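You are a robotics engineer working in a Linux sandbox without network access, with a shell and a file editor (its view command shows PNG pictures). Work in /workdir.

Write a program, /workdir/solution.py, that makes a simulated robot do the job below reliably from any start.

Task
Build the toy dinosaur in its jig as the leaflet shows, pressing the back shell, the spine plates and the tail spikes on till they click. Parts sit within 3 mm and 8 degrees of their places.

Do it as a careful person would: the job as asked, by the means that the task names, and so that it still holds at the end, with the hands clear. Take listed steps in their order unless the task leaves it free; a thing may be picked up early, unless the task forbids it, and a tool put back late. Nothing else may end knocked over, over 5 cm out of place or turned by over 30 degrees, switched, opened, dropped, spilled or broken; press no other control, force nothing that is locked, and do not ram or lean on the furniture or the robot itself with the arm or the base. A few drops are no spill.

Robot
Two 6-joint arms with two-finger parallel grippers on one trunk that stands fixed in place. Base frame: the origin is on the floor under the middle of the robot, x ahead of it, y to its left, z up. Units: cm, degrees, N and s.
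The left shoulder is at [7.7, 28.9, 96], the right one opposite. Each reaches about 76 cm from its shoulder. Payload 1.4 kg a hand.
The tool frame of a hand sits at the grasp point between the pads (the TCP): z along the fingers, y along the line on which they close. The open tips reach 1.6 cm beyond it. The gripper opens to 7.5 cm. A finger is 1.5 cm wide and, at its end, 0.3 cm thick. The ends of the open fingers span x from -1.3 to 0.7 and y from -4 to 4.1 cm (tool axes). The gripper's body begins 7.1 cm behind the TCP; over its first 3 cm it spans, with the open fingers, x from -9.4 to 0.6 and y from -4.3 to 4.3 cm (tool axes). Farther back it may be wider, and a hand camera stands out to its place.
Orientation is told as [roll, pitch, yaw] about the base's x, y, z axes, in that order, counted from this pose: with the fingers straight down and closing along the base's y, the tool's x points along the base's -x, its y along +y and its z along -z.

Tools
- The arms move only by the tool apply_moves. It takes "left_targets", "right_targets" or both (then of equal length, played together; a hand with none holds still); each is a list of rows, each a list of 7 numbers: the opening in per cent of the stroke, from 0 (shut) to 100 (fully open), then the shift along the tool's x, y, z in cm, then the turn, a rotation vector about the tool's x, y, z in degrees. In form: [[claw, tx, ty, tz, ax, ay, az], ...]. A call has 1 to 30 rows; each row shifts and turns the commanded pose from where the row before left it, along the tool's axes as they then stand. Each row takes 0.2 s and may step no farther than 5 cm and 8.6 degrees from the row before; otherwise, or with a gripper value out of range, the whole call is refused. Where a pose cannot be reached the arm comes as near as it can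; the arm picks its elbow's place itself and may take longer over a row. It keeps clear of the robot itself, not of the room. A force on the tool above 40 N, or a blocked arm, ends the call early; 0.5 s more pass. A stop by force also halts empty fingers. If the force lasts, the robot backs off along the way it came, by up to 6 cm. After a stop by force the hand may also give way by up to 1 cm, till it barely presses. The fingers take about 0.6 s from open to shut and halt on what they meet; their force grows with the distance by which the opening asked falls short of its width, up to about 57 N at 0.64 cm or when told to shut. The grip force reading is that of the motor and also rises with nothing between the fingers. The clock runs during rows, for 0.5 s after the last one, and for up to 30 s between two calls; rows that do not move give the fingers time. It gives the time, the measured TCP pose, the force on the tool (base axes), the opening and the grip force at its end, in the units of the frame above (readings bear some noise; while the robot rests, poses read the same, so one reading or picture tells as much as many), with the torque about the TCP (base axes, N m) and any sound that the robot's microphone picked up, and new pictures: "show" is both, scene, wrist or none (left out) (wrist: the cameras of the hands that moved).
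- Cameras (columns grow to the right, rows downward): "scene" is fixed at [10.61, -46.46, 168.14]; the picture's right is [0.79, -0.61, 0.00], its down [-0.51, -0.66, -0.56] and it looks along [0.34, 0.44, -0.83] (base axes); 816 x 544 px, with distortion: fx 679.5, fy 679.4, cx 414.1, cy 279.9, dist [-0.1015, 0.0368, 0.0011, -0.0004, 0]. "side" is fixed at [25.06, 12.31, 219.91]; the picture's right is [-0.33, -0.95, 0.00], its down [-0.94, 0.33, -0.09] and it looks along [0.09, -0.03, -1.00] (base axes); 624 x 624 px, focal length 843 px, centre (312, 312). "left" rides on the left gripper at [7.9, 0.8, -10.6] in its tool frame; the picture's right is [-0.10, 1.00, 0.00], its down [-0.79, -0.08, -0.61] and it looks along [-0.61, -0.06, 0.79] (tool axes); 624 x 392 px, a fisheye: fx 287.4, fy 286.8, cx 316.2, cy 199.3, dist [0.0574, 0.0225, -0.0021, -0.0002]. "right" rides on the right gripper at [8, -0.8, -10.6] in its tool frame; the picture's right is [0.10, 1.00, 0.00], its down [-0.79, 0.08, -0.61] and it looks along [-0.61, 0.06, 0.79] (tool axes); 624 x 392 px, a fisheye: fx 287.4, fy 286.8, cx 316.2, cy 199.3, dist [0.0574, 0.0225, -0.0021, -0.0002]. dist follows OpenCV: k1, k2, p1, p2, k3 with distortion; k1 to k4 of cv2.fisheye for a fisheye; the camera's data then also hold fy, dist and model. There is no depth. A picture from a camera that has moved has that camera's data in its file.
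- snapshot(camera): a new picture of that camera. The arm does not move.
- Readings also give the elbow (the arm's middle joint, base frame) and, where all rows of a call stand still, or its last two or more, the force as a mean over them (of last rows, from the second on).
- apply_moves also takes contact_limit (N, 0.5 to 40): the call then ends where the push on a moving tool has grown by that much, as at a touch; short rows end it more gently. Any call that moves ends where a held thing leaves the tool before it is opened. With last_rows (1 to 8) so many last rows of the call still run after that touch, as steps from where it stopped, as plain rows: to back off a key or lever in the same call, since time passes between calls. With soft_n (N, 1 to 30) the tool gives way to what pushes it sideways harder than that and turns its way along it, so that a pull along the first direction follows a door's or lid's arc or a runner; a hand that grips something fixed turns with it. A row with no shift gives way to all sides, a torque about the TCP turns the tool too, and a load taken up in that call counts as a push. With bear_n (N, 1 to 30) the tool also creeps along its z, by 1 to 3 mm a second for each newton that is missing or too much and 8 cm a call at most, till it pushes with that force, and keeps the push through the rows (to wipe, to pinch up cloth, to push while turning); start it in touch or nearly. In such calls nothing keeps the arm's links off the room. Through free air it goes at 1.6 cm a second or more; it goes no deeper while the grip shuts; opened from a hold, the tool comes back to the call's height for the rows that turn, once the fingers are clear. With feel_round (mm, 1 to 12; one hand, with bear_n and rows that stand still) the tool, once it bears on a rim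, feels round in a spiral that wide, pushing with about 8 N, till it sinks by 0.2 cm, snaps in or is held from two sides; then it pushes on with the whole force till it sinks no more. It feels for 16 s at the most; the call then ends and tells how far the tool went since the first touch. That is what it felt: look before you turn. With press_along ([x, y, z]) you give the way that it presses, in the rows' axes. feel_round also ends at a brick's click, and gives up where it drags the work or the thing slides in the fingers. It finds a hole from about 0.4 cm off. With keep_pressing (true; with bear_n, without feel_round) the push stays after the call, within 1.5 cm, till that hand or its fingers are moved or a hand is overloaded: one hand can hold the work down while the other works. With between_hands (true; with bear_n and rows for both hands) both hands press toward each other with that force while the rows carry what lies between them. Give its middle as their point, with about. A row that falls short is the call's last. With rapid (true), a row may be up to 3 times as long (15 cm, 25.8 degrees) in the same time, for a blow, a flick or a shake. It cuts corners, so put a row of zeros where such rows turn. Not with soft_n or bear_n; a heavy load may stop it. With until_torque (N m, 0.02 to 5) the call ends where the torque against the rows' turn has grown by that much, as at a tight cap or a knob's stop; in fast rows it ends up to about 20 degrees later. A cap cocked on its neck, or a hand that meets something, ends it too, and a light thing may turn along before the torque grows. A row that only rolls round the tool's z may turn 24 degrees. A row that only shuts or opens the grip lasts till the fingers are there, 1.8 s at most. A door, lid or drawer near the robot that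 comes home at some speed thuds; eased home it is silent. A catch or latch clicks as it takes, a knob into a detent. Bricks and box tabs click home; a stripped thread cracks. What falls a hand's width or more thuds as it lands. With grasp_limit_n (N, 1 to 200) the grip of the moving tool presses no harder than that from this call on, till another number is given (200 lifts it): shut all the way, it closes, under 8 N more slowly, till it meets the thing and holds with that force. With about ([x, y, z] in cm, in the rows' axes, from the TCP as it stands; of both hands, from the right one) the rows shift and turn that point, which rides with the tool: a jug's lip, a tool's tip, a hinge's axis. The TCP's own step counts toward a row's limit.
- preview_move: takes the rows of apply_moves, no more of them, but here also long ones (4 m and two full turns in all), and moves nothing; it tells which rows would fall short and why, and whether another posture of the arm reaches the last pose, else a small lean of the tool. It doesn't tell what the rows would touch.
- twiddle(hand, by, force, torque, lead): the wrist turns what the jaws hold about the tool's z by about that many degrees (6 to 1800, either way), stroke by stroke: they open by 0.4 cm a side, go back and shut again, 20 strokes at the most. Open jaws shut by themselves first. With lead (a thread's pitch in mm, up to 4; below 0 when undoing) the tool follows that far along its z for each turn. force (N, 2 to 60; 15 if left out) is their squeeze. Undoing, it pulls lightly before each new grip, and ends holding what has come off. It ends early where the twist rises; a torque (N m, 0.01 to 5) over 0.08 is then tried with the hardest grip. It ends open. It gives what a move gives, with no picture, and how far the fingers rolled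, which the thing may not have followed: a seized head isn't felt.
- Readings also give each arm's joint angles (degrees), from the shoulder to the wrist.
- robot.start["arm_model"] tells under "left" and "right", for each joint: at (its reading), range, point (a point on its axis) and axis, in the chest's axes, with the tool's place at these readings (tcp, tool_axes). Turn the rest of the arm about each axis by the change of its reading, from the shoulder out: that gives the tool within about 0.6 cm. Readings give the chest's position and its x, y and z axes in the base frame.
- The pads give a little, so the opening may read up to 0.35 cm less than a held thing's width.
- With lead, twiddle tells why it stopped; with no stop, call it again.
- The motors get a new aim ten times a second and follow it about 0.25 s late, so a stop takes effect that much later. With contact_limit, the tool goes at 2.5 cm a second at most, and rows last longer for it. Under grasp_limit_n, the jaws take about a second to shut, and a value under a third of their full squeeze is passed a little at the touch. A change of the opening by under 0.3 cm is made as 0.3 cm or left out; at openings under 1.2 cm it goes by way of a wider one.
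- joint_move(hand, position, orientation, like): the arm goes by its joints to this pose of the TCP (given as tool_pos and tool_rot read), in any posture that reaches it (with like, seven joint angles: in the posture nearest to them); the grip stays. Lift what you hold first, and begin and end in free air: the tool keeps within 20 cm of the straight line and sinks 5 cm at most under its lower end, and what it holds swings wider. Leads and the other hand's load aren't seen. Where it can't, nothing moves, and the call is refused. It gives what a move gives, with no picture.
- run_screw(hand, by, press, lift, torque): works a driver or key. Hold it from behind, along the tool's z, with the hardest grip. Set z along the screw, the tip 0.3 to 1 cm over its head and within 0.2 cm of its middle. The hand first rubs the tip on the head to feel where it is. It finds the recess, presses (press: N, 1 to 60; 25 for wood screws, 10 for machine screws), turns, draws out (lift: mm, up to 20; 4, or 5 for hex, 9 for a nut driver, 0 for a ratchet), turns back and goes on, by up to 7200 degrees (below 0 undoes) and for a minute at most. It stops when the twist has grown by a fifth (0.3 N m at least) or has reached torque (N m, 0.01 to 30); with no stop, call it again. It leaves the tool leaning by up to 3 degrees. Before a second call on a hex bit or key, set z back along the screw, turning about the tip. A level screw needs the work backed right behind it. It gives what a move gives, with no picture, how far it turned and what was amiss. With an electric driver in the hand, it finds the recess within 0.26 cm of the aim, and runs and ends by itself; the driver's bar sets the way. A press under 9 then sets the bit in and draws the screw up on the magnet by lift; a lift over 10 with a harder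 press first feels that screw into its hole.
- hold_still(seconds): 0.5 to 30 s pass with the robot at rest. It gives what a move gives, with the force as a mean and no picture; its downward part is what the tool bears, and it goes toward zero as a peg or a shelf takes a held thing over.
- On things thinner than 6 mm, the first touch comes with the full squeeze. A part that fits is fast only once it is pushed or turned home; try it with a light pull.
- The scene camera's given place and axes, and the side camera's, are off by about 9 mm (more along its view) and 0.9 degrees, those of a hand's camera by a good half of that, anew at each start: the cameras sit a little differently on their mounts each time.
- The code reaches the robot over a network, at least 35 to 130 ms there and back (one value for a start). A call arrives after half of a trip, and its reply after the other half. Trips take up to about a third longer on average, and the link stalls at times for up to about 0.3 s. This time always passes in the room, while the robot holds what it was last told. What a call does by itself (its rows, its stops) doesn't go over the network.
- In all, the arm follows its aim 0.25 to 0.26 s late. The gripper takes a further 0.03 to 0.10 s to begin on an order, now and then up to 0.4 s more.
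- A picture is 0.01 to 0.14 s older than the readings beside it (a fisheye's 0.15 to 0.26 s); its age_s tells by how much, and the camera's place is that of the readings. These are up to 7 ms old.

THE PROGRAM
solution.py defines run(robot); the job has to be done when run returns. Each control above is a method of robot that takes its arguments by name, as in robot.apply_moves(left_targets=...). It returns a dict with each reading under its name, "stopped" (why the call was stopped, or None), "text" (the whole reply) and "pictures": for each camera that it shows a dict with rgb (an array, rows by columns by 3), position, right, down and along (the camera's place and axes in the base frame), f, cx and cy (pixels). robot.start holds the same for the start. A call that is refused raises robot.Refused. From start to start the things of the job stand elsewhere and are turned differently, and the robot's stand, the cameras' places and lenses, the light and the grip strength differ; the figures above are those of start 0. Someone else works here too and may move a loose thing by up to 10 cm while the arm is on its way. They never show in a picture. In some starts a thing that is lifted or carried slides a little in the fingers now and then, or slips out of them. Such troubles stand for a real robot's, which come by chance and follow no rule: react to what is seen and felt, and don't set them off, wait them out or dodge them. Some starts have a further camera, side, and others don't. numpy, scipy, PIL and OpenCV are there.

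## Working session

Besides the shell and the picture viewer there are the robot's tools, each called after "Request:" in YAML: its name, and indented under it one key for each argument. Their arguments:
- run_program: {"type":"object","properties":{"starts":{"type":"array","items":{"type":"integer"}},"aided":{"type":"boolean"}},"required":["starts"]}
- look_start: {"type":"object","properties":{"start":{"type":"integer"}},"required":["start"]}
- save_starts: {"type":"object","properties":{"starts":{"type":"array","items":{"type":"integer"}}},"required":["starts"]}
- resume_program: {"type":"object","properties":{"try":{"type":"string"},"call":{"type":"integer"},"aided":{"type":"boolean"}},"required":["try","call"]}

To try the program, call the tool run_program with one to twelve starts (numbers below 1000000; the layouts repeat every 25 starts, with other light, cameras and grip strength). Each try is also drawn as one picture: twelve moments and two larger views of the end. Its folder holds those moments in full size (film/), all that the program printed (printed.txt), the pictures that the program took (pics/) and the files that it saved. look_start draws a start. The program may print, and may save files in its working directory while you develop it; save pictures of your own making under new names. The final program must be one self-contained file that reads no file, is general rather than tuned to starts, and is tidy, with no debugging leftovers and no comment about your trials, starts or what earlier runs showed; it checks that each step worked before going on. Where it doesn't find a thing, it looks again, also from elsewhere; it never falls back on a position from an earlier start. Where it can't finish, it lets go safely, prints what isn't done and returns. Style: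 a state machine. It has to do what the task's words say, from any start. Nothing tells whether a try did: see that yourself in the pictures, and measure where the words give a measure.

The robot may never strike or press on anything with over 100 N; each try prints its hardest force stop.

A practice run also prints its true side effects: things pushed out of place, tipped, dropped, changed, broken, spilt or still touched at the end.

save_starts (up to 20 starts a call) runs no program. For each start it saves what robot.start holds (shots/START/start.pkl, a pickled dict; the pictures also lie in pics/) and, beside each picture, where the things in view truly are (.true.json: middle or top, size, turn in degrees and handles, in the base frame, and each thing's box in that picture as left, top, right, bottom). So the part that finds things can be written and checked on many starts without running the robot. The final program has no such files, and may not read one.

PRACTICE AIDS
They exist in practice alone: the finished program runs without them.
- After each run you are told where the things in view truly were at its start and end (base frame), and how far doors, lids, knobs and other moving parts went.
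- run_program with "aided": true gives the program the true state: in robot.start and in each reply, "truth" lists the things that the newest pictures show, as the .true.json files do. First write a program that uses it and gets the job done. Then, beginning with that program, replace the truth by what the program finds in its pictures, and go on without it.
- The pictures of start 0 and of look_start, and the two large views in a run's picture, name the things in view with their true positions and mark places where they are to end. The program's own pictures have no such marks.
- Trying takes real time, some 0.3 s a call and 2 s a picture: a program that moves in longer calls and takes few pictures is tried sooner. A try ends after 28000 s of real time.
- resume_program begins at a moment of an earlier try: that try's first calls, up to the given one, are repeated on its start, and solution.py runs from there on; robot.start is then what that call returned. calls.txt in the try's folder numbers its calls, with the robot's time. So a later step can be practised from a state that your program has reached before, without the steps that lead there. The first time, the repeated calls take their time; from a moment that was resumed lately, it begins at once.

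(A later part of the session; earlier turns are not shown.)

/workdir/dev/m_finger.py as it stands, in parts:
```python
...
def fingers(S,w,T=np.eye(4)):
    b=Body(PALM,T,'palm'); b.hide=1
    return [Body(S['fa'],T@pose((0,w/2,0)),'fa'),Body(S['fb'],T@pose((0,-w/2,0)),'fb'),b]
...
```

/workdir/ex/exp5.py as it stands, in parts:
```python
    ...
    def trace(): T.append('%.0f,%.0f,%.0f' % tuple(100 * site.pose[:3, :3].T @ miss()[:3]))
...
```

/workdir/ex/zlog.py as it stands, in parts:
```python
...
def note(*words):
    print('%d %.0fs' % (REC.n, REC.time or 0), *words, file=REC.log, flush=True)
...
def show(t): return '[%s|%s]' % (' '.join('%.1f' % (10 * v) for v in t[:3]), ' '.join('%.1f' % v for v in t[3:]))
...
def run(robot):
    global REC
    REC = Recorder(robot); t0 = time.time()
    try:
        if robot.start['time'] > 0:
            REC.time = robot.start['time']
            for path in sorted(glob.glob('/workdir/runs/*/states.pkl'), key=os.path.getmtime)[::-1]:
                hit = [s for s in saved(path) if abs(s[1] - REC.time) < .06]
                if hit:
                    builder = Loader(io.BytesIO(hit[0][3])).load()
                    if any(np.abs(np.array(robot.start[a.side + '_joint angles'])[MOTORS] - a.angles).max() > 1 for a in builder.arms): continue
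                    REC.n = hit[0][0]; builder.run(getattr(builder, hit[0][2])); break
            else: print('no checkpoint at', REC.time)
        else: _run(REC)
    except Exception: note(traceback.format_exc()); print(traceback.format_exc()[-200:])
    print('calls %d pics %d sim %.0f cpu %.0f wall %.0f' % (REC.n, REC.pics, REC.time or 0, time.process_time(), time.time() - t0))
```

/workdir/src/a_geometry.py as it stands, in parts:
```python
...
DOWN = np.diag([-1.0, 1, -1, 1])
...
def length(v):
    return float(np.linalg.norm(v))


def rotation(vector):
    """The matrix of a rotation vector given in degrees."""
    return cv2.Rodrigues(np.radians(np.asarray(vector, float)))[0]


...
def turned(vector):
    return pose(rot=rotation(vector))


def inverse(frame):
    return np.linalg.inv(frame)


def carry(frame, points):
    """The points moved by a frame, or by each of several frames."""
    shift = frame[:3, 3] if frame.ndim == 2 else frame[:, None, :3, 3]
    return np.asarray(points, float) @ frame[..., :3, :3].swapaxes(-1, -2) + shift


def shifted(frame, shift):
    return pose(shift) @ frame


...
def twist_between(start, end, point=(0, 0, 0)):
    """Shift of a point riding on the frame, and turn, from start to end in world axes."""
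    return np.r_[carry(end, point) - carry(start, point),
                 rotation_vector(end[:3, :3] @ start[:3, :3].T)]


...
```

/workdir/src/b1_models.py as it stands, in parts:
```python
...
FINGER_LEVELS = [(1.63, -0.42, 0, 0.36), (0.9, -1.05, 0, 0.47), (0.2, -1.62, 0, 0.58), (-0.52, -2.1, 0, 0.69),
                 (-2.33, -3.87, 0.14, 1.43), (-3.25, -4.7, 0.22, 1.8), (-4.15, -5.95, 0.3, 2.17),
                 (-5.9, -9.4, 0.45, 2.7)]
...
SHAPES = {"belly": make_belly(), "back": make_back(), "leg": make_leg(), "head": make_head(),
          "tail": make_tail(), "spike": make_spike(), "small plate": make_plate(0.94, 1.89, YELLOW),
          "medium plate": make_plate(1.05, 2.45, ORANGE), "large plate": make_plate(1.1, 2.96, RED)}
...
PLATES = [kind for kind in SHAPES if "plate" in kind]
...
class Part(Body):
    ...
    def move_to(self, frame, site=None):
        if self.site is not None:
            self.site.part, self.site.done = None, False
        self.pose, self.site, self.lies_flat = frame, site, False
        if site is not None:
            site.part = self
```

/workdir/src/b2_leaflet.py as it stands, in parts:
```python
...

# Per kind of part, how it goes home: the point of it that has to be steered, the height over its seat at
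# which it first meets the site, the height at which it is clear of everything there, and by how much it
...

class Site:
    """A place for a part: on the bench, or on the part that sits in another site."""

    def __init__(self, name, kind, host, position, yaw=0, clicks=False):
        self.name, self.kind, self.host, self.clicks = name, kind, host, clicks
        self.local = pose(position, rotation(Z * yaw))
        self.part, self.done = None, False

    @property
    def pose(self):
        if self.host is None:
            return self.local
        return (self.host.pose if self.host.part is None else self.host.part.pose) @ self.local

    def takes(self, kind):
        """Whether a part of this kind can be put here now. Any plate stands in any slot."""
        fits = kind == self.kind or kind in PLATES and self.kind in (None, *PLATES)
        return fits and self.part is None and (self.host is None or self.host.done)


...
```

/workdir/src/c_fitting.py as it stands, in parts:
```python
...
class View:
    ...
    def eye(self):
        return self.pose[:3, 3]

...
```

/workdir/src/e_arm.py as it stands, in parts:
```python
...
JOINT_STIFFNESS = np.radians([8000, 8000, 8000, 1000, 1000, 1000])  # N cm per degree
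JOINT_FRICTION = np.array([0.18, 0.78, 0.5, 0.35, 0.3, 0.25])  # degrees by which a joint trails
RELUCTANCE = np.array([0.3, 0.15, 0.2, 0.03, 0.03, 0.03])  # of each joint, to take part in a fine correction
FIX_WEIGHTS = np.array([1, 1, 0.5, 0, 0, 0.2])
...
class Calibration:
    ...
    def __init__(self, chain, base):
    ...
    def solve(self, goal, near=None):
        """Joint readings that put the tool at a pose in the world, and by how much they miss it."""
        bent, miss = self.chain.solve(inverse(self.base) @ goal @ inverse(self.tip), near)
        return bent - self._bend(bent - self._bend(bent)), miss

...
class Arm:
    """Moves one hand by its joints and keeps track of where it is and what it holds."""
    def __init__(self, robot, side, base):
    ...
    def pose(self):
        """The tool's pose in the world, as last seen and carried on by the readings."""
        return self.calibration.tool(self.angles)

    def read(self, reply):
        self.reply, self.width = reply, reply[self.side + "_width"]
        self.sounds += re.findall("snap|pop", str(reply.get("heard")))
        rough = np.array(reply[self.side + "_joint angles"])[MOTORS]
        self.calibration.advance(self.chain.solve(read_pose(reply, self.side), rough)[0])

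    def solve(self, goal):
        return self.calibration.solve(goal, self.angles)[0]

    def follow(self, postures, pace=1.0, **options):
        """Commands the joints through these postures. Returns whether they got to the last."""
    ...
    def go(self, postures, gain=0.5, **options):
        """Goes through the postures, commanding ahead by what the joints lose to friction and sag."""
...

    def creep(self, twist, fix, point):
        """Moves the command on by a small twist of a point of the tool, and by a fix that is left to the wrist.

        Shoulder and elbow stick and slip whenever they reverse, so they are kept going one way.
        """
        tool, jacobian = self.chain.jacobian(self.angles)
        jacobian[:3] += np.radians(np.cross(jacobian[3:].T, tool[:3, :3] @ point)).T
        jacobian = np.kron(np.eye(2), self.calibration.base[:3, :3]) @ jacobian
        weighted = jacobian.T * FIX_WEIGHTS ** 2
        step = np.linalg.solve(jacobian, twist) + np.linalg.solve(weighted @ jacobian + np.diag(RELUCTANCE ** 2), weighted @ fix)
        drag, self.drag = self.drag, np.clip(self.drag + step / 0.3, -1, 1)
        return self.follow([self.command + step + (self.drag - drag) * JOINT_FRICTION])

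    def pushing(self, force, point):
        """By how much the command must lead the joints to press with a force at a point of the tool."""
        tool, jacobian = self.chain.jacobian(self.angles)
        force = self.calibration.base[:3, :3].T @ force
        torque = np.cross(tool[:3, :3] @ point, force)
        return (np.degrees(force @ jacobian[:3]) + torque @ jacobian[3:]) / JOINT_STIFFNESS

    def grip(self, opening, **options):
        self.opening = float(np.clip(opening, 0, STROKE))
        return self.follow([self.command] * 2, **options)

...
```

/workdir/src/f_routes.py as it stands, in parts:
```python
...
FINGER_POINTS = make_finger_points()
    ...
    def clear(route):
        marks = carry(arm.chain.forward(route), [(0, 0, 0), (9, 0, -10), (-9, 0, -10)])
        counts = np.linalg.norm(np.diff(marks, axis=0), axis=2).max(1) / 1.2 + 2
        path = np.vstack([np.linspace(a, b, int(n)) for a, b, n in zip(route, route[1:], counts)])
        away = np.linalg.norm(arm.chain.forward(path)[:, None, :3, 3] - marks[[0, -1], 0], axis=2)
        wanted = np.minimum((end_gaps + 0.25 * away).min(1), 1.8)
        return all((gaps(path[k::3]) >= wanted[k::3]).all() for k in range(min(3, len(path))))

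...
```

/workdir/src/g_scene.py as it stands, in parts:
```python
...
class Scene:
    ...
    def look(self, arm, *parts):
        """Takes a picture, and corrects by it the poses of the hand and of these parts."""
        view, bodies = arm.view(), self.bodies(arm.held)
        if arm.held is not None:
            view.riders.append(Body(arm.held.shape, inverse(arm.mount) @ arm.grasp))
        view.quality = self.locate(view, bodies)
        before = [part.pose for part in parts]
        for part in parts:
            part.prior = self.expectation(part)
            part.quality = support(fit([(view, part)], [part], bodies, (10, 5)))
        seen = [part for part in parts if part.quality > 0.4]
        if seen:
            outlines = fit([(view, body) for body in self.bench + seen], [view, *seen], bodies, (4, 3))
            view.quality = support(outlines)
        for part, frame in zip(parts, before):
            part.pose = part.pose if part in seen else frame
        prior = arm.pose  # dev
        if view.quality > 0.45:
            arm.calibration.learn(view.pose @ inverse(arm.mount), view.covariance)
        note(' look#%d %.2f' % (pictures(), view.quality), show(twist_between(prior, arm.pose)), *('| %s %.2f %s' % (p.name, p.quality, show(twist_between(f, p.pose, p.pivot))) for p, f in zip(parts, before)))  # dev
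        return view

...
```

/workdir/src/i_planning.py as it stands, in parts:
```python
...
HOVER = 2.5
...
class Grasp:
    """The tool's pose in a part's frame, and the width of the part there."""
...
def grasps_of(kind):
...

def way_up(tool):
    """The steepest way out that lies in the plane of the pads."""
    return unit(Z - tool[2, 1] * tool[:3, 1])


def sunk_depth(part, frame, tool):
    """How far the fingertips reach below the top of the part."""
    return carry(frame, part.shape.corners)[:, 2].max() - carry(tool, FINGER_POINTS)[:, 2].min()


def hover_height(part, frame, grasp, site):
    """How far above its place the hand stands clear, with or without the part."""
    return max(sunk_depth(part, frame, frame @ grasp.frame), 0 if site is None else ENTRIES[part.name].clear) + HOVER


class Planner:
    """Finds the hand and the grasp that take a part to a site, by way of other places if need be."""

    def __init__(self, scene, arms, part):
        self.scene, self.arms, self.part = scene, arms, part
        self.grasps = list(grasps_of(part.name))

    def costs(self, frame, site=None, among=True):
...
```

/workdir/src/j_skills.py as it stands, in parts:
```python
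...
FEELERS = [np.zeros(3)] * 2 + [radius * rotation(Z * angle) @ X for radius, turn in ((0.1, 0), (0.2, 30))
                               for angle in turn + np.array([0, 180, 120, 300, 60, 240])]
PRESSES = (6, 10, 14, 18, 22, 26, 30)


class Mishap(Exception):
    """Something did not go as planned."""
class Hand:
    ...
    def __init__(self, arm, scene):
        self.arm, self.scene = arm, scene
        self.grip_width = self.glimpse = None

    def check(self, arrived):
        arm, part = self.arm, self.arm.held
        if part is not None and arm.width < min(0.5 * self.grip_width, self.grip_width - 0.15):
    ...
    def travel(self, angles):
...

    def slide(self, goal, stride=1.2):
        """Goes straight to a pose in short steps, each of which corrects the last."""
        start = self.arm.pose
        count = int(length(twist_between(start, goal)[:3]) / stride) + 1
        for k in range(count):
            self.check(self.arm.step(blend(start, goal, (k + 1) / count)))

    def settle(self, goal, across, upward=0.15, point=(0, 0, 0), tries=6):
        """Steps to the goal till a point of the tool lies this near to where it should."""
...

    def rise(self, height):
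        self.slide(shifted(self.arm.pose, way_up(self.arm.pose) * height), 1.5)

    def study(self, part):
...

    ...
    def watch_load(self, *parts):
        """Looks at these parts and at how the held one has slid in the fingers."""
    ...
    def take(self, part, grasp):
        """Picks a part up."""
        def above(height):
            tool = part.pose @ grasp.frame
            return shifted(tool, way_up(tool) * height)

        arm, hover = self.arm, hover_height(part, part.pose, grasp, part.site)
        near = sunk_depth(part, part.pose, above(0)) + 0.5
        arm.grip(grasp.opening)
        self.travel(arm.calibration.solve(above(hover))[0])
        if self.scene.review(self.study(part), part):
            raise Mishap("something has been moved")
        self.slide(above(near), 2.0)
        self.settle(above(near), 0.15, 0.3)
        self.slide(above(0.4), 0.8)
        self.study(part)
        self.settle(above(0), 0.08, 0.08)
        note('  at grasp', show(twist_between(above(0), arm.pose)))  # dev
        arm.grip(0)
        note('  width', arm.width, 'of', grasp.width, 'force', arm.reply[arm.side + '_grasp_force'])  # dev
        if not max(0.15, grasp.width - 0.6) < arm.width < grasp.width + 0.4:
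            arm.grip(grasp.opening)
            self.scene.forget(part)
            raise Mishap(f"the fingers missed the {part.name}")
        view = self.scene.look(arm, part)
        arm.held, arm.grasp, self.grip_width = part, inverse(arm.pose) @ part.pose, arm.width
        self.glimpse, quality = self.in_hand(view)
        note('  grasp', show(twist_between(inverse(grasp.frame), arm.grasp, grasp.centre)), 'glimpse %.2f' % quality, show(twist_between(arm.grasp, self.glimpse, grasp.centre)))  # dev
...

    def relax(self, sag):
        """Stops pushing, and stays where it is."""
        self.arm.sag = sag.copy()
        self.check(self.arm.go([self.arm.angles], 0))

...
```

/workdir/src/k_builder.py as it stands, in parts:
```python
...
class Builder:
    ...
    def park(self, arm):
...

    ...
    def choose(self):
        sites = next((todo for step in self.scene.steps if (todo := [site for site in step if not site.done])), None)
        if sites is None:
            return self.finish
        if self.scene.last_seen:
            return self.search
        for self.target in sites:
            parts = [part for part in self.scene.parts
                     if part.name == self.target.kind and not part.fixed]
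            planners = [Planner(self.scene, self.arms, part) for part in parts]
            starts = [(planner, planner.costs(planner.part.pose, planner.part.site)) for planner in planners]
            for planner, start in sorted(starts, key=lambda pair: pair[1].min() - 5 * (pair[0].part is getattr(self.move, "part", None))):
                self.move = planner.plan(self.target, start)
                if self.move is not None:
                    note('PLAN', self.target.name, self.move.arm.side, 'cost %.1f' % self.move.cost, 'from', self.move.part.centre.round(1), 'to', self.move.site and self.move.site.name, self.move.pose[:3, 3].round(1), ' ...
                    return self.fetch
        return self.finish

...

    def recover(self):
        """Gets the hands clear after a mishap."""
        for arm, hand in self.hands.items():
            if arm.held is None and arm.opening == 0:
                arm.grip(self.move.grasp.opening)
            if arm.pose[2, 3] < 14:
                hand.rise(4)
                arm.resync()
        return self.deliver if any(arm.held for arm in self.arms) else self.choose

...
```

```bash
cd /workdir
python3 - <<'E'
def sub(path,a,b,n=1):
    s=open(path).read(); assert a in s,(path,a); open(path,'w').write(s.replace(a,b,n))
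s=open('src/j_skills.py').read()
i=s.index('    def rise(self, height):')
s=s[:i]+'''    def creep(self, shift, fix, point):
        """Takes a small step, and notes how far the command has run ahead of the tool."""
        before = self.arm.pose
        self.check(self.arm.creep(np.r_[shift, 0, 0, 0], fix, point))
        self.lead += shift + fix[:3] - twist_between(before, self.arm.pose, point)[:3]
        self.lead[2] = min(self.lead[2], 0)

    def lower(self, goal, across, point=np.zeros(3), way=Z):
        """Creeps down till a point of the tool is level with its goal. Returns whether nothing stopped it."""
        for _ in range(25):
            miss = twist_between(self.arm.pose, goal, point)
            height = -miss[:3] @ way
            self.trace.append('%.0f,%.0f,%.0f' % tuple(-100 * miss[:3]))  # dev
            if height < 0.04:
                return True
            if -self.lead[2] > GIVE or length(self.lead[:2]) > GIVE:
                break
            fix = np.r_[miss[:3] + height * way, 0, 0, miss[5]]
            drop = 0.03 if height < 0.3 and length(fix[:3]) > across else np.clip(0.5 * height, 0.07, 0.5)
            self.creep(-drop * way, 0.6 * fix, point)
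        return False

    def bear_down(self, point, stride=0.15):
        """Creeps straight down till the tool rests lightly on something."""
        for _ in range(15):
            if -self.lead[2] < GIVE:
                self.creep(-stride * Z, np.zeros(6), point)

'''+s[i:]
s=s.replace('''        start = self.arm.pose
        count = int''','''        start, self.lead = self.arm.pose, np.zeros(3)
        count = int''')
s=s.replace('''        self.grip_width = self.glimpse = None
''','''        self.grip_width = self.glimpse = None
        self.lead = np.zeros(3)
        self.trace = []  # dev
''')
s=s.replace('PRESSES = (6, 10, 14, 18, 22, 26, 30)\n','''PRESSES = (5, 10, 14, 18, 22, 25, 28, 31)
GIVE = 0.55  # how far the command may run ahead of a tool that is not held up
''')
i=s.index('        self.slide(above(near), 2.0)'); j=s.index("        note('  at grasp'")
s=s[:i]+'''        self.slide(above(near), 2.0)
        self.settle(above(near), 0.2, 0.3)
        self.trace = []  # dev
        self.lower(above(0.5), 0.3, way=way_up(arm.pose))
        self.study(part)
        self.lower(above(0), 0.08, way=way_up(arm.pose))
        note('  lower', *self.trace)  # dev
'''+s[j:]
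s=s.replace("near = sunk_depth(part, part.pose, above(0)) + 0.5","near = max(sunk_depth(part, part.pose, above(0)), 0.8) + 0.5")
i=s.index('    def relax(self, sag):')
s=s[:i]+'''    def relax(self):
        """Stops pushing, and stays where it is."""
        self.check(self.arm.go([self.arm.angles], 0))

    def let_go(self, grasp, frame, site):
        arm, part = self.arm, self.arm.held
        self.relax()
        arm.held = None
        part.move_to(frame, site)
        arm.grip(grasp.opening)
        self.rise(0.6)
        self.rise(hover_height(part, frame, grasp, site) - 0.6)

    def set_down(self, grasp, frame):
        """Puts the held part on the mat."""
        def above(height):
            return shifted(frame, Z * height) @ inverse(arm.grasp)

        arm, part = self.arm, self.arm.held
        self.travel(arm.calibration.solve(above(hover_height(part, frame, grasp, None)))[0])
        self.watch_load()
        self.slide(above(1.0), 1.5)
        self.watch_load()
        self.lower(above(-0.1), 0.3)
        note('  down', show(twist_between(above(0), arm.pose)))  # dev
        self.let_go(grasp, frame, None)
        part.lies_flat = True
        self.study(part)

    def enter(self, grasp, site, offset):
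        """One try at lowering the held part into a site. Returns whether it went in."""
        def above(height, aside=0.0):
            return site.pose @ pose(offset + [aside, 0, height]) @ inverse(arm.grasp)

        def height():
            return twist_between(site.pose, arm.pose @ arm.grasp, entry.key)[2]

        arm, entry = self.arm, ENTRIES[self.arm.held.name]
        hosts = [] if site.host is None else [site.host.part]
        self.travel(arm.calibration.solve(above(hover_height(arm.held, site.pose, grasp, site), entry.aside))[0])
        self.watch_load(*hosts)
        self.slide(above(entry.gates[0] + 1.3, entry.aside), 1.5)
        key = carry(arm.grasp, entry.key)
        self.settle(above(entry.gates[0] + 1.0), 0.15, 0.3, key)
        self.trace = []  # dev
        self.lower(above(entry.gates[0] + 0.4), 0.3, key)
        self.watch_load(*hosts)
        self.trace.append('|')  # dev
        key = carry(arm.grasp, entry.key)
        if all(self.lower(above(gate), 0.05, key) for gate in entry.gates):
            self.bear_down(key)
        self.trace.append('> %.0f' % (100 * height()))  # dev
        if entry.gates[-1] - 0.2 < height() < entry.gates[0] + 0.2:
            self.wiggle(key)
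        note('  enter', *self.trace, show(twist_between(site.pose, arm.pose @ arm.grasp, entry.key)), self.lead)  # dev
        return height() < min(entry.gates[-1] - 0.2, 0.4)

    def wiggle(self, point):
        """Circles with the wrist while resting on a rim, then follows down if the part has dropped."""
        turns = [0.25 * rotation(Z * angle) @ X for angle in range(0, 450, 60)]
        before = self.arm.pose
        self.check(self.arm.follow([self.arm.command + self.arm.fixing(np.r_[shift, 0, 0, 0], point) for shift in (*turns, 0 * X)]))
        self.lead -= twist_between(before, self.arm.pose, point)[:3]
        self.bear_down(point)

    def insert(self, grasp, site):
        """Lowers the held part into a site, presses it home if it is small and belongs there, and lets go."""
        arm, part = self.arm, self.arm.held
        for offset in FEELERS:
            if self.enter(grasp, site, offset):
                break
            self.relax()
            self.rise(1.5)
        else:
            raise Mishap(f"the {part.name} does not go in")
        home = site.kind == part.name
        if home and site.snaps:
            home = part.name != "back" and self.press(carry(arm.grasp, ENTRIES[part.name].key))
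        self.let_go(grasp, site.pose, site)
        site.done = home
        self.study(part)

    def press(self, point):
        """Presses down harder and harder till something snaps home, and eases off. Returns whether it holds."""
        arm, resting, start = self.arm, self.arm.command, self.arm.angles
        arm.sounds.clear()
        before = arm.pose  # dev
        for force in PRESSES:
            self.check(arm.follow([resting + arm.pushing(-Z * force, point)] * 2))
            note('  press', force, show(twist_between(before, arm.pose, point)), arm.reply[arm.side + '_wrist_force'], arm.reply.get('heard'))  # dev
            if arm.sounds:
                break
        for share in (0.65, 0.35, 0.12, 0):
            self.check(arm.follow([resting + arm.angles - start + arm.pushing(-Z * force * share, point)]))
            note('  ease', show(twist_between(before, arm.pose, point)), arm.reply[arm.side + '_wrist_force'], arm.reply.get('heard'))  # dev
        return arm.sounds[-1:] == ["snap"]

    def press_on(self, part, poke):
        """Presses a part home with the tips of the shut fingers."""
        def above(height):
            return shifted(part.pose @ poke.frame, Z * height)

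        arm = self.arm
        arm.grip(0)
        self.travel(arm.calibration.solve(above(HOVER))[0])
        self.study(part)
        self.slide(above(1.2))
        point = carry(inverse(poke.frame), poke.centre)
        self.lower(above(0.2), 0.1, point)
        self.bear_down(point)
        part.site.done = self.press(point)
        self.relax()
        self.rise(HOVER)
        self.study(part)
'''
open('src/j_skills.py','w').write(s)
s=open('src/e_arm.py').read()
i=s.index('    def creep(self'); j=s.index('    def pushing(')
s=s[:i]+'''    def jacobian(self, point):
        """The shift of a point of the tool, and its turn, per degree of each joint, in world axes."""
        tool, jacobian = self.chain.jacobian(self.angles)
        jacobian[:3] += np.radians(np.cross(jacobian[3:].T, tool[:3, :3] @ point)).T
        return np.kron(np.eye(2), self.calibration.base[:3, :3]) @ jacobian

    def fixing(self, twist, point):
        """The turns of the joints, mostly of the wrist's, that shift and yaw a point of the tool a little."""
        jacobian = self.jacobian(point)
        weighted = jacobian.T * FIX_WEIGHTS ** 2
        return np.linalg.solve(weighted @ jacobian + np.diag(RELUCTANCE ** 2), weighted @ twist)

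    def creep(self, twist, fix, point):
        """Moves the command on by a small twist, and by a fix that is left to the wrist.

        Shoulder and elbow stick and slip whenever they reverse, so they are kept going one way.
        """
        step = np.linalg.solve(self.jacobian(point), twist) + self.fixing(fix, point)
        drag, self.drag = self.drag, np.clip(self.drag + step / 0.3, -1, 1)
        return self.follow([self.command + step + (self.drag - drag) * JOINT_FRICTION])

    def pushing(self, force, point):
        """By how much the command must lead the joints to press with a force at a point of the tool."""
        return np.degrees(force @ self.jacobian(point)[:3]) / JOINT_STIFFNESS

'''+s[s.index('    def grip(self'):]
open('src/e_arm.py','w').write(s)
s=open('src/b2_leaflet.py').read()
i=s.index('# Per kind of part'); j=s.index('class Site')
s=s[:i]+'''# Per kind of part, how it goes home: the point of it that has to be steered, the heights over its seat at
# which it meets a rim, the height at which it is clear of everything there, and by how much it stands off
# along its own x in between.
Entry = collections.namedtuple("Entry", "key gates clear aside")
ENTRIES = {"belly": Entry((0, 0, -2), (0.6,), 1.5, 0), "leg": Entry((-0.3, 0, 4.35), (1.15,), 4.9, 0.6),
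           "head": Entry((-0.3, 0, 1.05), (1.4,), 1.7, 0.5), "tail": Entry((-0.3, 0, 1.05), (1.4,), 1.7, 0.5),
           "back": Entry((0, 0, -0.6), (0.95, 0.62), 2.0, 0), "spike": Entry((0, 0, -0.63), (0.65,), 0.63, 0),
           **{kind: Entry((0, 0, -0.7), (0.72,), 0.7, 0) for kind in PLATES}}


'''+s[j:]
s=s.replace('clicks','snaps')
open('src/b2_leaflet.py','w').write(s)
sub('src/g_scene.py','seen = [part for part in parts if part.quality > 0.4]','seen = [part for part in parts if part.quality > (0.6 if part.fixed else 0.4)]')
sub('src/i_planning.py','''def way_up(tool):''','''def pokes_of(kind):
    """The poses of the shut fingers, in a part's frame, in which their tips rest on its top."""
    top, found = Z * SHAPES[kind].bounds[1, 2], []
    for yaw, pitch in itertools.product(range(0, 360, 15), range(-30, 31, 10)):
        edge = (-0.42 * np.sign(pitch), 0, FINGER_LEVELS[0][0])
        found.append(Grasp(pose(top) @ turned(Z * yaw) @ turned(Y * pitch) @ DOWN @ inverse(pose(edge)), 0, top))
    return found


def way_up(tool):''')
sub('src/i_planning.py','''    def __init__(self, scene, arms, part):
        self.scene, self.arms, self.part = scene, arms, part
        self.grasps = list(grasps_of(part.name))
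''','''    def __init__(self, scene, arms, part, grasps=None):
        self.scene, self.arms, self.part = scene, arms, part
        self.grasps = grasps or list(grasps_of(part.name))
''')
sub('src/k_builder.py','''        for self.target in sites:
''','''        for self.target in sites:
            if self.target.kind == "back" and self.target.part is not None:
                return self.press_shell
''')
sub('src/k_builder.py','''    def recover(self):''','''    def press_shell(self):
        part = self.target.part
        planner = Planner(self.scene, self.arms, part, pokes_of(part.name))
        costs = planner.costs(part.pose)
        k, poke = np.unravel_index(np.argmin(costs), costs.shape)
        note('POKE', k, costs.min(), planner.grasps[poke].frame[:3].round(2).tolist())  # dev
        self.park(self.arms[k].partner)
        self.hands[self.arms[k]].press_on(part, planner.grasps[poke])
        if not self.target.done:
            raise Mishap("the back shell does not snap")
        return self.choose

    def recover(self):''')
sub('ex/zlog.py','''                    REC.n = hit[0][0];''','''                    for a in builder.arms: a.__dict__.setdefault('sounds', [])
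                    for h in builder.hands.values(): h.lead = np.zeros(3); h.trace = []
                    for s in builder.scene.sites: s.__dict__.setdefault('snaps', s.__dict__.get('clicks'))
                    REC.n = hit[0][0];''')
E
cat > dev/t_poke.py <<'E'
from rep import *
for g in pokes_of('back')[:7]:
    f=FINGER_POINTS; p=carry(g.frame,np.vstack([f,f*[1,-1,1]])); print(p[p[:,2].argmin()].round(2),end=' ')
E
(cd dev; python3 t_poke.py); bash build.sh ex/zlog.py
```

```text
[-0.03  0.    3.61] [-0.03  0.    3.61] [-0.03  0.    3.61] [0.42 0.   3.62] [0.   0.   3.62] [0.   0.   3.62] [0.   0.   3.62] 2206 solution.py
```

Request:
resume_program:
  try: "016_start26"
  call: 503

```text
start 26: the program ran to its end; ended at 1636 s after 1236 calls; force stops 0; side effects: dino plate2 is still touched; picture: runs/022_start26/film.png
truly, at the start (base frame, cm): belly shell middle [32.0, 42.9, 74.1], turned 83.0 degrees; dinosaur leg middle [25.4, 45.1, 75.6], turned -37.0 degrees; dinosaur leg middle [40.0, 49.5, 74.8], turned -57.0 degrees; dinosaur leg middle [28.0, 22.4, 75.6], turned 172.0 degrees; dinosaur leg middle [54.6, 19.5, 75.6], turned -122.0 degrees; dinosaur head middle [28.9, -22.4, 74.1], turned -100.0 degrees; dinosaur tail middle [24.0, 0.7, 74.1], turned -80.0 degrees; back shell middle [59.6, 40.3, 74.2], turned 48.0 degrees; small spine plate middle [46.0, -21.0, 74.6], turned -90.0 degrees; medium spine plate middle [46.0, -31.0, 74.9], turned -90.0 degrees; large spine plate middle [51.5, -21.0, 75.2], turned -90.0 degrees; medium spine plate middle [46.0, -16.0, 74.9], turned -90.0 degrees; small spine plate middle [51.5, -16.0, 74.6], turned -90.0 degrees; medium spine plate middle [51.5, -26.0, 74.9], turned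 -90.0 degrees; small spine plate middle [46.0, -26.0, 74.6], turned -90.0 degrees; small spine plate middle [51.5, -31.0, 74.6], turned -90.0 degrees
truly, at the end (base frame, cm): belly shell middle [41.1, 10.0, 77.3], turned -90.0 degrees; dinosaur leg middle [44.4, 13.2, 76.7], turned -90.0 degrees; dinosaur leg middle [44.4, 6.9, 76.7], turned -90.0 degrees; dinosaur leg middle [37.8, 13.2, 76.6], turned 90.0 degrees; dinosaur leg middle [37.8, 6.8, 76.6], turned 90.0 degrees; dinosaur head middle [41.0, 20.4, 78.4], turned -88.0 degrees; dinosaur tail middle [41.0, -2.6, 78.3], turned -91.0 degrees; back shell middle [41.1, 10.0, 80.2], turned -90.0 degrees; small spine plate middle [41.1, 14.8, 82.5], turned -90.0 degrees; medium spine plate middle [46.0, -31.0, 74.9], turned -90.0 degrees; large spine plate middle [41.1, 9.5, 88.9], turned -85.0 degrees; medium spine plate middle [41.1, 12.4, 83.2], turned -90.0 degrees; small spine plate middle [51.5, -16.0, 74.6], turned -90.0 degrees; medium spine plate middle [51.5, -26.0, 74.9], turned -90.0 degrees; small spine plate middle [46.0, -26.0, 74.6], turned -90.0 degrees; small spine plate middle [51.5, -31.0, 74.6], turned -90.0 degrees
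calls 1739 pics 143 sim 1636 cpu 37 wall 1449
```

```bash
cd /workdir && grep -v 'look#\|held\|STATE\|ease\|  !' runs/022_start26/log.txt | cut -c1-230 | awk '/press/ && !/snap|pop/ {next} {print}' | head -70
```

```text
527 558s   enter -4,6,60 -4,6,35 -1,3,17 -0,3,6 -4,6,-2 | -1,2,42 -0,2,26 -5,3,-1 -6,3,32 9,-5,23 -7,3,9 -2,-1,10 -2,0,9 -4,2,4 > 21 [0.4 -0.2 2.1|-0.4 -0.1 0.1] [ 0.04 -0.09 -0.58]
535 565s POKE 0 0.15316090622679512 [[1.0, -0.0, 0.0, 0.0], [-0.0, -1.0, 0.0, 0.0], [0.0, 0.0, -1.0, 5.25]]
556 584s   press 18 [-1.6 -0.4 -3.7|-0.0 0.3 -0.0] [-0.7, 0.2, 20.5] snap
564 591s PLAN small plate on the back right cost 1.7 from [  5.  -30.8   1.8] to small plate on the back [0.1 4.8 9.1] grasp [0.   0.   1.05] [[-0.87, 0.0, -0.5], [0.5, 0.0, -0.87]]
581 614s   lower -4,-7,171 -5,7,117 -3,8,72 -8,8,38 -7,7,14 -1,6,9 -4,6,-4 -4,4,50 3,-2,30 2,-2,30 0,-3,7 -9,-1,-9
581 614s   at grasp [-0.9 -0.1 -0.9|-0.4 -1.0 0.2]
582 615s   width 0.4 of 0.5 force 52.0
583 615s   grasp [-0.9 0.0 -0.8|-0.8 -0.3 0.4] glimpse 0.78 [-0.4 0.1 0.6|-0.2 -2.4 0.1]
606 637s   enter -8,-12,47 -7,-8,4 -15,-16,-25 | -17,46,37 2,29,31 -1,27,22 -2,25,20 -0,20,24 2,13,20 2,13,22 2,11,21 3,10,21 > 93 [0.2 0.9 9.3|28.7 0.5 -0.1] [ 0.02 -0.58 -0.36]
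630 664s   enter -156,-173,9 -73,-82,-10 | -75,-89,46 -16,-20,48 6,9,4 2,-0,-42 > 67 [0.7 1.0 2.7|-2.0 -1.9 -0.3] [-0.21 -0.25 -0.57]
636 670s   press 25 [-1.4 -3.2 -10.6|-2.1 1.4 -0.2] [-2.8, -2.8, 22.9] snap
647 680s PLAN medium plate on the back right cost 1.5 from [  5.  -25.8   2.1] to medium plate on the back [0.1 2.5 9.4] grasp [0.   0.   1.05] [[-0.87, 0.0, -0.5], [0.5, 0.0, -0.87]]
668 703s   lower 2,12,229 1,11,202 -15,-6,116 -4,-9,72 -3,-9,34 -11,-10,16 -10,-9,-12 -5,-14,43 14,-7,46 5,4,31 5,3,11 -3,-0,-7
668 703s   at grasp [-0.3 -0.0 -0.7|0.1 -1.3 0.2]
669 704s   width 0.4 of 0.5 force 51.7
670 705s   grasp [-0.2 0.2 -0.6|-0.5 0.0 -0.1] glimpse 0.77 [-0.4 0.1 0.6|-0.1 -5.8 -0.0]
692 725s   enter -1,-10,47 -13,-12,9 -1,-2,-5 | 14,-8,34 27,14,33 6,-3,3 > 27 [-0.1 0.1 2.7|-3.3 0.2 -0.4] [-0.02 -0.08 -0.6 ]
695 728s   press 14 [-0.9 -2.7 -6.6|-0.7 0.1 0.2] [0.3, 0.0, 14.1] snap
706 737s PLAN large plate on the back right cost 1.0 from [ 10.5 -30.8   2.3] to large plate on the back [0.  0.1 9.6] grasp [0.   0.   1.05] [[-0.92, 0.0, -0.38], [0.38, 0.0, -0.92]]
725 756s   lower -1,-3,245 18,4,240 15,5,193 -5,2,146 -11,2,86 -22,-0,34 -5,3,33 -2,3,12 -4,0,4 -3,1,60 22,4,35 10,1,20 -7,-1,5 -6,-2,-0
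725 756s   at grasp [-0.6 -0.2 -0.0|-0.2 -0.7 0.2]
726 757s   width 0.4 of 0.5 force 51.6
727 758s   grasp [-0.8 0.1 -0.5|-0.1 -0.6 -0.1] glimpse 0.71 [-0.3 0.1 0.5|-0.1 -3.5 -0.1]
750 779s   enter 4,11,50 1,14,47 -12,3,-7 | -10,-35,19 2,-20,24 -4,-25,38 8,3,29 3,1,1 > 39 [-0.3 -0.2 3.9|-4.5 0.2 0.1] [ 0.07  0.07 -0.55]
770 798s PLAN large plate on the back left cost 0.0 from [ 0.   0.3 10.6] to large plate on the back [0.  0.2 9.5] grasp [0.   0.   1.05] [[1.0, 0.0, 0.0], [0.0, 0.0, -1.0]]
785 820s   lower 0,3,247 0,1,209 -5,5,157 -1,3,103 2,1,57 -4,3,17 0,1,12 7,-3,-1 4,-5,48 -3,-0,39 -5,4,-4
785 820s   at grasp [-0.5 0.4 -0.4|0.1 -0.1 0.0]
786 821s   width 0.4 of 0.5 force 51.7
787 821s   grasp [-0.3 0.2 -0.6|-0.5 -0.7 -0.3] glimpse 0.63 [-1.7 -0.2 -2.8|0.9 -0.6 -0.2]
815 844s   enter -8,11,48 8,-8,36 6,-6,22 4,-4,12 4,-4,8 -10,7,-9 | -7,7,31 -7,6,13 -2,2,1 > -5 [0.8 -0.3 -0.5|0.3 -0.0 -0.0] [-0.14  0.14 -0.57]
834 861s PLAN large plate on the back left cost 0.0 from [ 0.  -0.  10.6] to large plate on the back [0.  0.2 9.5] grasp [0.   0.   1.05] [[1.0, 0.0, 0.0], [0.0, 0.0, -1.0]]
849 874s   lower -1,7,247 -1,7,207 12,0,157 -0,7,115 -8,0,62 -5,-3,33 0,-2,0 -1,1,51 4,4,34 4,0,18 -3,5,-6
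849 874s   at grasp [-0.3 0.5 -0.6|-2.6 0.2 0.4]
850 876s   width 0.4 of 0.5 force 51.9
851 876s   grasp [-0.7 -0.3 -0.7|-0.8 1.3 -0.3] glimpse 0.42 [0.3 0.0 -0.3|0.2 0.6 -0.1]
873 895s   enter -10,6,35 -9,2,8 -13,7,8 -7,3,-1 | -12,-51,91 14,-37,66 8,-26,40 8,-15,27 8,-14,26 3,-10,22 8,-13,24 13,-9,24 > 96 [1.2 -0.8 9.6|-12.3 0.5 -0.2] [-0.3   0.5  -0.49]
889 909s   enter 8,-8,62 2,-4,18 -3,3,2 | -4,2,42 -3,2,40 -2,3,39 2,8,38 > 110 [0.1 0.9 11.0|0.7 -0.3 -0.3] [ 0.04 -0.14 -0.57]
907 923s   enter -9,4,42 10,-9,19 3,1,7 2,1,4 1,-1,1 | 2,-5,43 3,-5,41 3,-3,38 4,-4,37 > 109 [0.3 0.7 10.9|-0.1 -0.0 0.1] [-0.2   0.14 -0.63]
920 935s   enter -7,8,86 -3,1,36 -4,1,8 -5,3,2 | -8,7,69 -4,1,62 -2,-1,59 > 131 [-0.3 -1.0 13.1|-0.2 0.3 -0.5] [ 0.08  0.02 -0.57]
936 948s   enter 7,-6,72 4,-6,38 -1,-0,18 -0,-2,19 -1,-2,19 0,-3,19 4,2,17 4,1,20 4,1,19 | -1,-4,62 > 134 [-1.0 -0.8 13.4|0.8 -0.3 -0.3] [-0.06  0.02 -0.57]
952 962s   enter -8,-1,86 -7,0,44 2,0,22 1,2,20 2,2,19 2,5,19 3,5,18 2,5,18 2,5,18 | 8,31,63 > 135 [1.6 3.2 13.5|-2.8 -0.1 0.3] [-0.08 -0.17 -0.55]
972 978s   enter -8,-5,62 -3,-8,24 -5,-7,16 -0,-4,14 -1,-5,15 -0,-6,13 2,-4,13 4,7,15 5,5,15 6,10,13 2,8,14 | -4,-6,53 > 125 [-1.3 -0.4 12.5|0.9 -1.0 -0.1] [-0.09 -0.02 -0.6 ]
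990 994s   enter -5,0,82 0,6,44 -0,9,23 -0,10,21 -0,11,19 3,8,14 2,9,16 2,9,15 3,9,16 2,7,15 | 2,11,62 > 134 [0.9 0.3 13.4|-0.0 0.2 -0.1] [-0.09 -0.49 -0.58]
1007 1008s   enter -2,7,48 -3,9,16 -5,7,18 -6,7,17 -6,6,15 -4,5,16 -5,5,15 -4,4,15 -5,3,16 | -2,5,61 > 134 [-1.3 1.9 13.4|0.3 -0.1 -0.0] [ 0.24 -0.25 -0.57]
1025 1023s   enter -5,-1,68 -4,-5,40 -3,-4,21 2,6,20 -3,1,18 -3,2,17 -3,3,17 -4,3,17 -3,4,16 | -6,-4,59 > 130 [0.4 -2.4 13.0|0.5 -0.7 -0.0] [ 0.12 -0.07 -0.58]
1041 1037s   enter -12,-12,87 -13,-8,45 1,2,17 5,-2,14 3,2,5 2,2,4 | 3,-3,47 5,-2,45 7,2,44 6,5,43 > 114 [-0.5 -1.6 11.4|0.7 -0.6 0.1] [-0.17 -0.1  -0.73]
1060 1052s   enter 5,-3,61 23,-17,48 5,-1,14 5,-1,14 5,0,13 5,1,13 6,1,14 5,2,15 4,-1,15 5,2,14 | 9,-0,59 > 132 [1.8 1.4 13.2|0.1 0.1 0.0] [-0.37  0.07 -0.58]
1080 1069s   enter -7,-7,85 -11,-4,33 2,-1,19 4,0,12 3,0,12 3,0,12 3,-1,12 2,-2,12 7,5,10 9,14,4 6,11,4 6,10,4 6,8,4 | 6,-2,52 > 123 [-1.5 -0.5 12.3|0.9 -0.8 -0.3] [-0.29 -0.3  -0.6 ]
1097 1084s   enter -10,-6,89 -6,-1,20 -6,1,19 -5,3,18 1,2,18 1,3,17 0,3,15 0,3,16 2,5,16 | -1,3,59 > 132 [1.8 0.0 13.2|0.4 -0.0 -0.4] [ 0.02 -0.17 -0.58]
1099 1085s MISHAP the large plate does not go in
1118 1101s   enter 2,-17,66 -5,5,28 -3,2,18 -3,2,18 -4,3,11 -4,4,-2 | -2,4,42 1,6,40 0,5,39 3,5,38 > 110 [0.2 0.1 11.0|0.5 -0.2 -0.3] [ 0.09 -0.27 -0.65]
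1132 1113s   enter -7,-12,69 -25,6,2 | -27,-3,44 -0,-14,42 -1,-12,33 2,-11,31 0,-9,31 > 103 [-0.1 -1.2 10.3|0.5 0.1 0.1] [ 0.11  0.19 -0.62]
1145 1125s   enter 1,-9,74 -7,-1,26 -10,10,0 | -9,8,44 -8,8,42 -4,6,40 -2,6,40 > 112 [-0.3 1.2 11.2|0.5 0.4 0.0] [ 0.21 -0.24 -0.59]
1161 1139s   enter -3,-2,38 -3,1,14 -5,-1,7 -7,5,-1 | -4,3,42 1,-2,33 1,-2,32 1,-1,30 1,-1,30 > 102 [0.0 -1.4 10.2|0.2 -0.2 -0.2] [ 0.06 -0.01 -0.57]
1177 1153s   enter 9,-1,66 6,2,34 -3,10,5 -3,7,3 | -4,2,45 -4,3,37 0,5,36 0,9,31 0,11,32 > 104 [-0.9 0.3 10.4|0.3 0.1 -0.2] [ 0.06 -0.35 -0.67]
1193 1167s   enter 3,-6,45 9,-13,41 -10,2,11 -10,3,9 -12,6,-5 | -12,26,40 -11,27,39 -9,29,36 -12,24,34 > 106 [-0.4 2.6 10.6|4.8 1.1 -0.5] [ 0.39 -0.51 -0.57]
1210 1182s   enter -6,-5,48 9,-12,36 7,-9,24 -3,2,-4 | -1,-2,37 -0,-2,37 -1,-1,35 -0,-2,35 -0,-2,34 > 106 [-1.0 -0.0 10.6|0.3 0.2 0.0] [-0.09  0.12 -0.7 ]
1225 1195s   enter 4,-2,81 -8,-4,34 -9,-1,2 | -12,-8,43 -10,-9,34 -9,-7,31 -7,-5,30 1,4,29 3,8,27 > 99 [1.1 -0.0 9.9|0.7 -0.8 -0.2] [ 0.23  0.02 -0.56]
1241 1209s   enter 14,-4,36 13,-1,30 13,-4,24 -9,17,2 | -6,16,43 -7,15,41 -6,15,39 -6,14,39 > 112 [-1.7 2.8 11.2|0.4 0.6 -0.1] [ 0.09 -0.41 -0.7 ]
1256 1222s   enter 3,-6,42 0,-8,20 -1,-2,1 | 1,-6,44 1,-5,42 4,3,41 4,2,41 > 112 [1.3 -1.8 11.2|0.8 -0.3 -0.2] [-0.05  0.01 -0.6 ]
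1272 1236s   enter -6,-3,49 5,-12,35 -1,-0,-7 | -0,-6,35 1,-3,33 2,-0,31 4,-1,30 5,-2,29 > 100 [-0.5 -2.2 10.0|0.2 0.0 0.0] [-0.15  0.09 -0.58]
1287 1249s   enter -0,-5,68 -2,-4,22 -9,2,1 | -8,-2,44 -7,-2,43 1,9,41 1,9,40 > 113 [0.9 2.4 11.3|0.6 -0.1 -0.1] [ 0.09 -0.16 -0.6 ]
1305 1264s   enter -7,7,81 -6,1,43 -5,-3,15 5,-9,6 3,-0,8 1,-2,8 1,-3,4 | 3,-3,45 3,1,39 6,0,39 8,10,36 > 108 [-1.3 0.6 10.8|1.0 -0.9 -0.1] [-0.13  0.02 -0.71]
1321 1278s   enter 3,-15,56 -8,-2,24 -12,11,12 -11,12,-0 | -12,8,41 -8,6,41 -5,7,37 -3,4,36 -2,5,34 > 106 [1.7 0.2 10.6|0.1 -0.0 -0.0] [ 0.31 -0.36 -0.71]
1324 1280s MISHAP the large plate does not go in
1343 1296s   enter -6,-9,50 -3,-5,34 4,-1,28 16,-3,26 13,-2,6 11,-2,3 | 11,-5,44 9,-0,42 9,-1,41 > 113 [0.8 -0.4 11.3|-0.0 -0.2 -0.1] [-0.42  0.05 -0.69]
1364 1314s   enter -1,-16,57 -3,-8,48 -20,12,9 -21,11,7 -14,17,12 6,-1,-2 | 4,-7,40 9,-10,33 6,-8,31 11,-2,29 > 101 [1.0 -0.5 10.1|0.4 -0.9 -0.0] [ 0.1  -0.16 -0.56]
1381 1328s   enter 5,3,66 -1,11,44 4,5,14 0,3,5 0,3,-1 | 0,-2,41 1,-2,40 2,-1,39 4,-2,39 > 111 [0.3 0.5 11.1|-0.0 0.1 0.1] [-0.06 -0.1  -0.59]
1403 1347s   enter -12,3,82 -4,2,35 -2,-0,5 4,-4,-3 | 7,-7,38 6,-8,30 6,-1,29 4,-5,31 6,-3,30 4,-1,27 5,-4,28 4,-5,28 5,-4,28 2,-4,27 2,-4,27 > 98 [0.1 -1.8 9.8|0.8 -0.6 -0.1] [-0.31  0.27 -0.68]
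1420 1362s   enter -3,1,50 -4,8,33 3,9,12 11,2,8 7,4,-8 | 7,1,36 8,2,35 6,4,33 6,2,33 7,3,32 > 103 [-0.3 -0.5 10.3|-0.2 0.2 -0.1] [-0.3  -0.23 -0.64]
```

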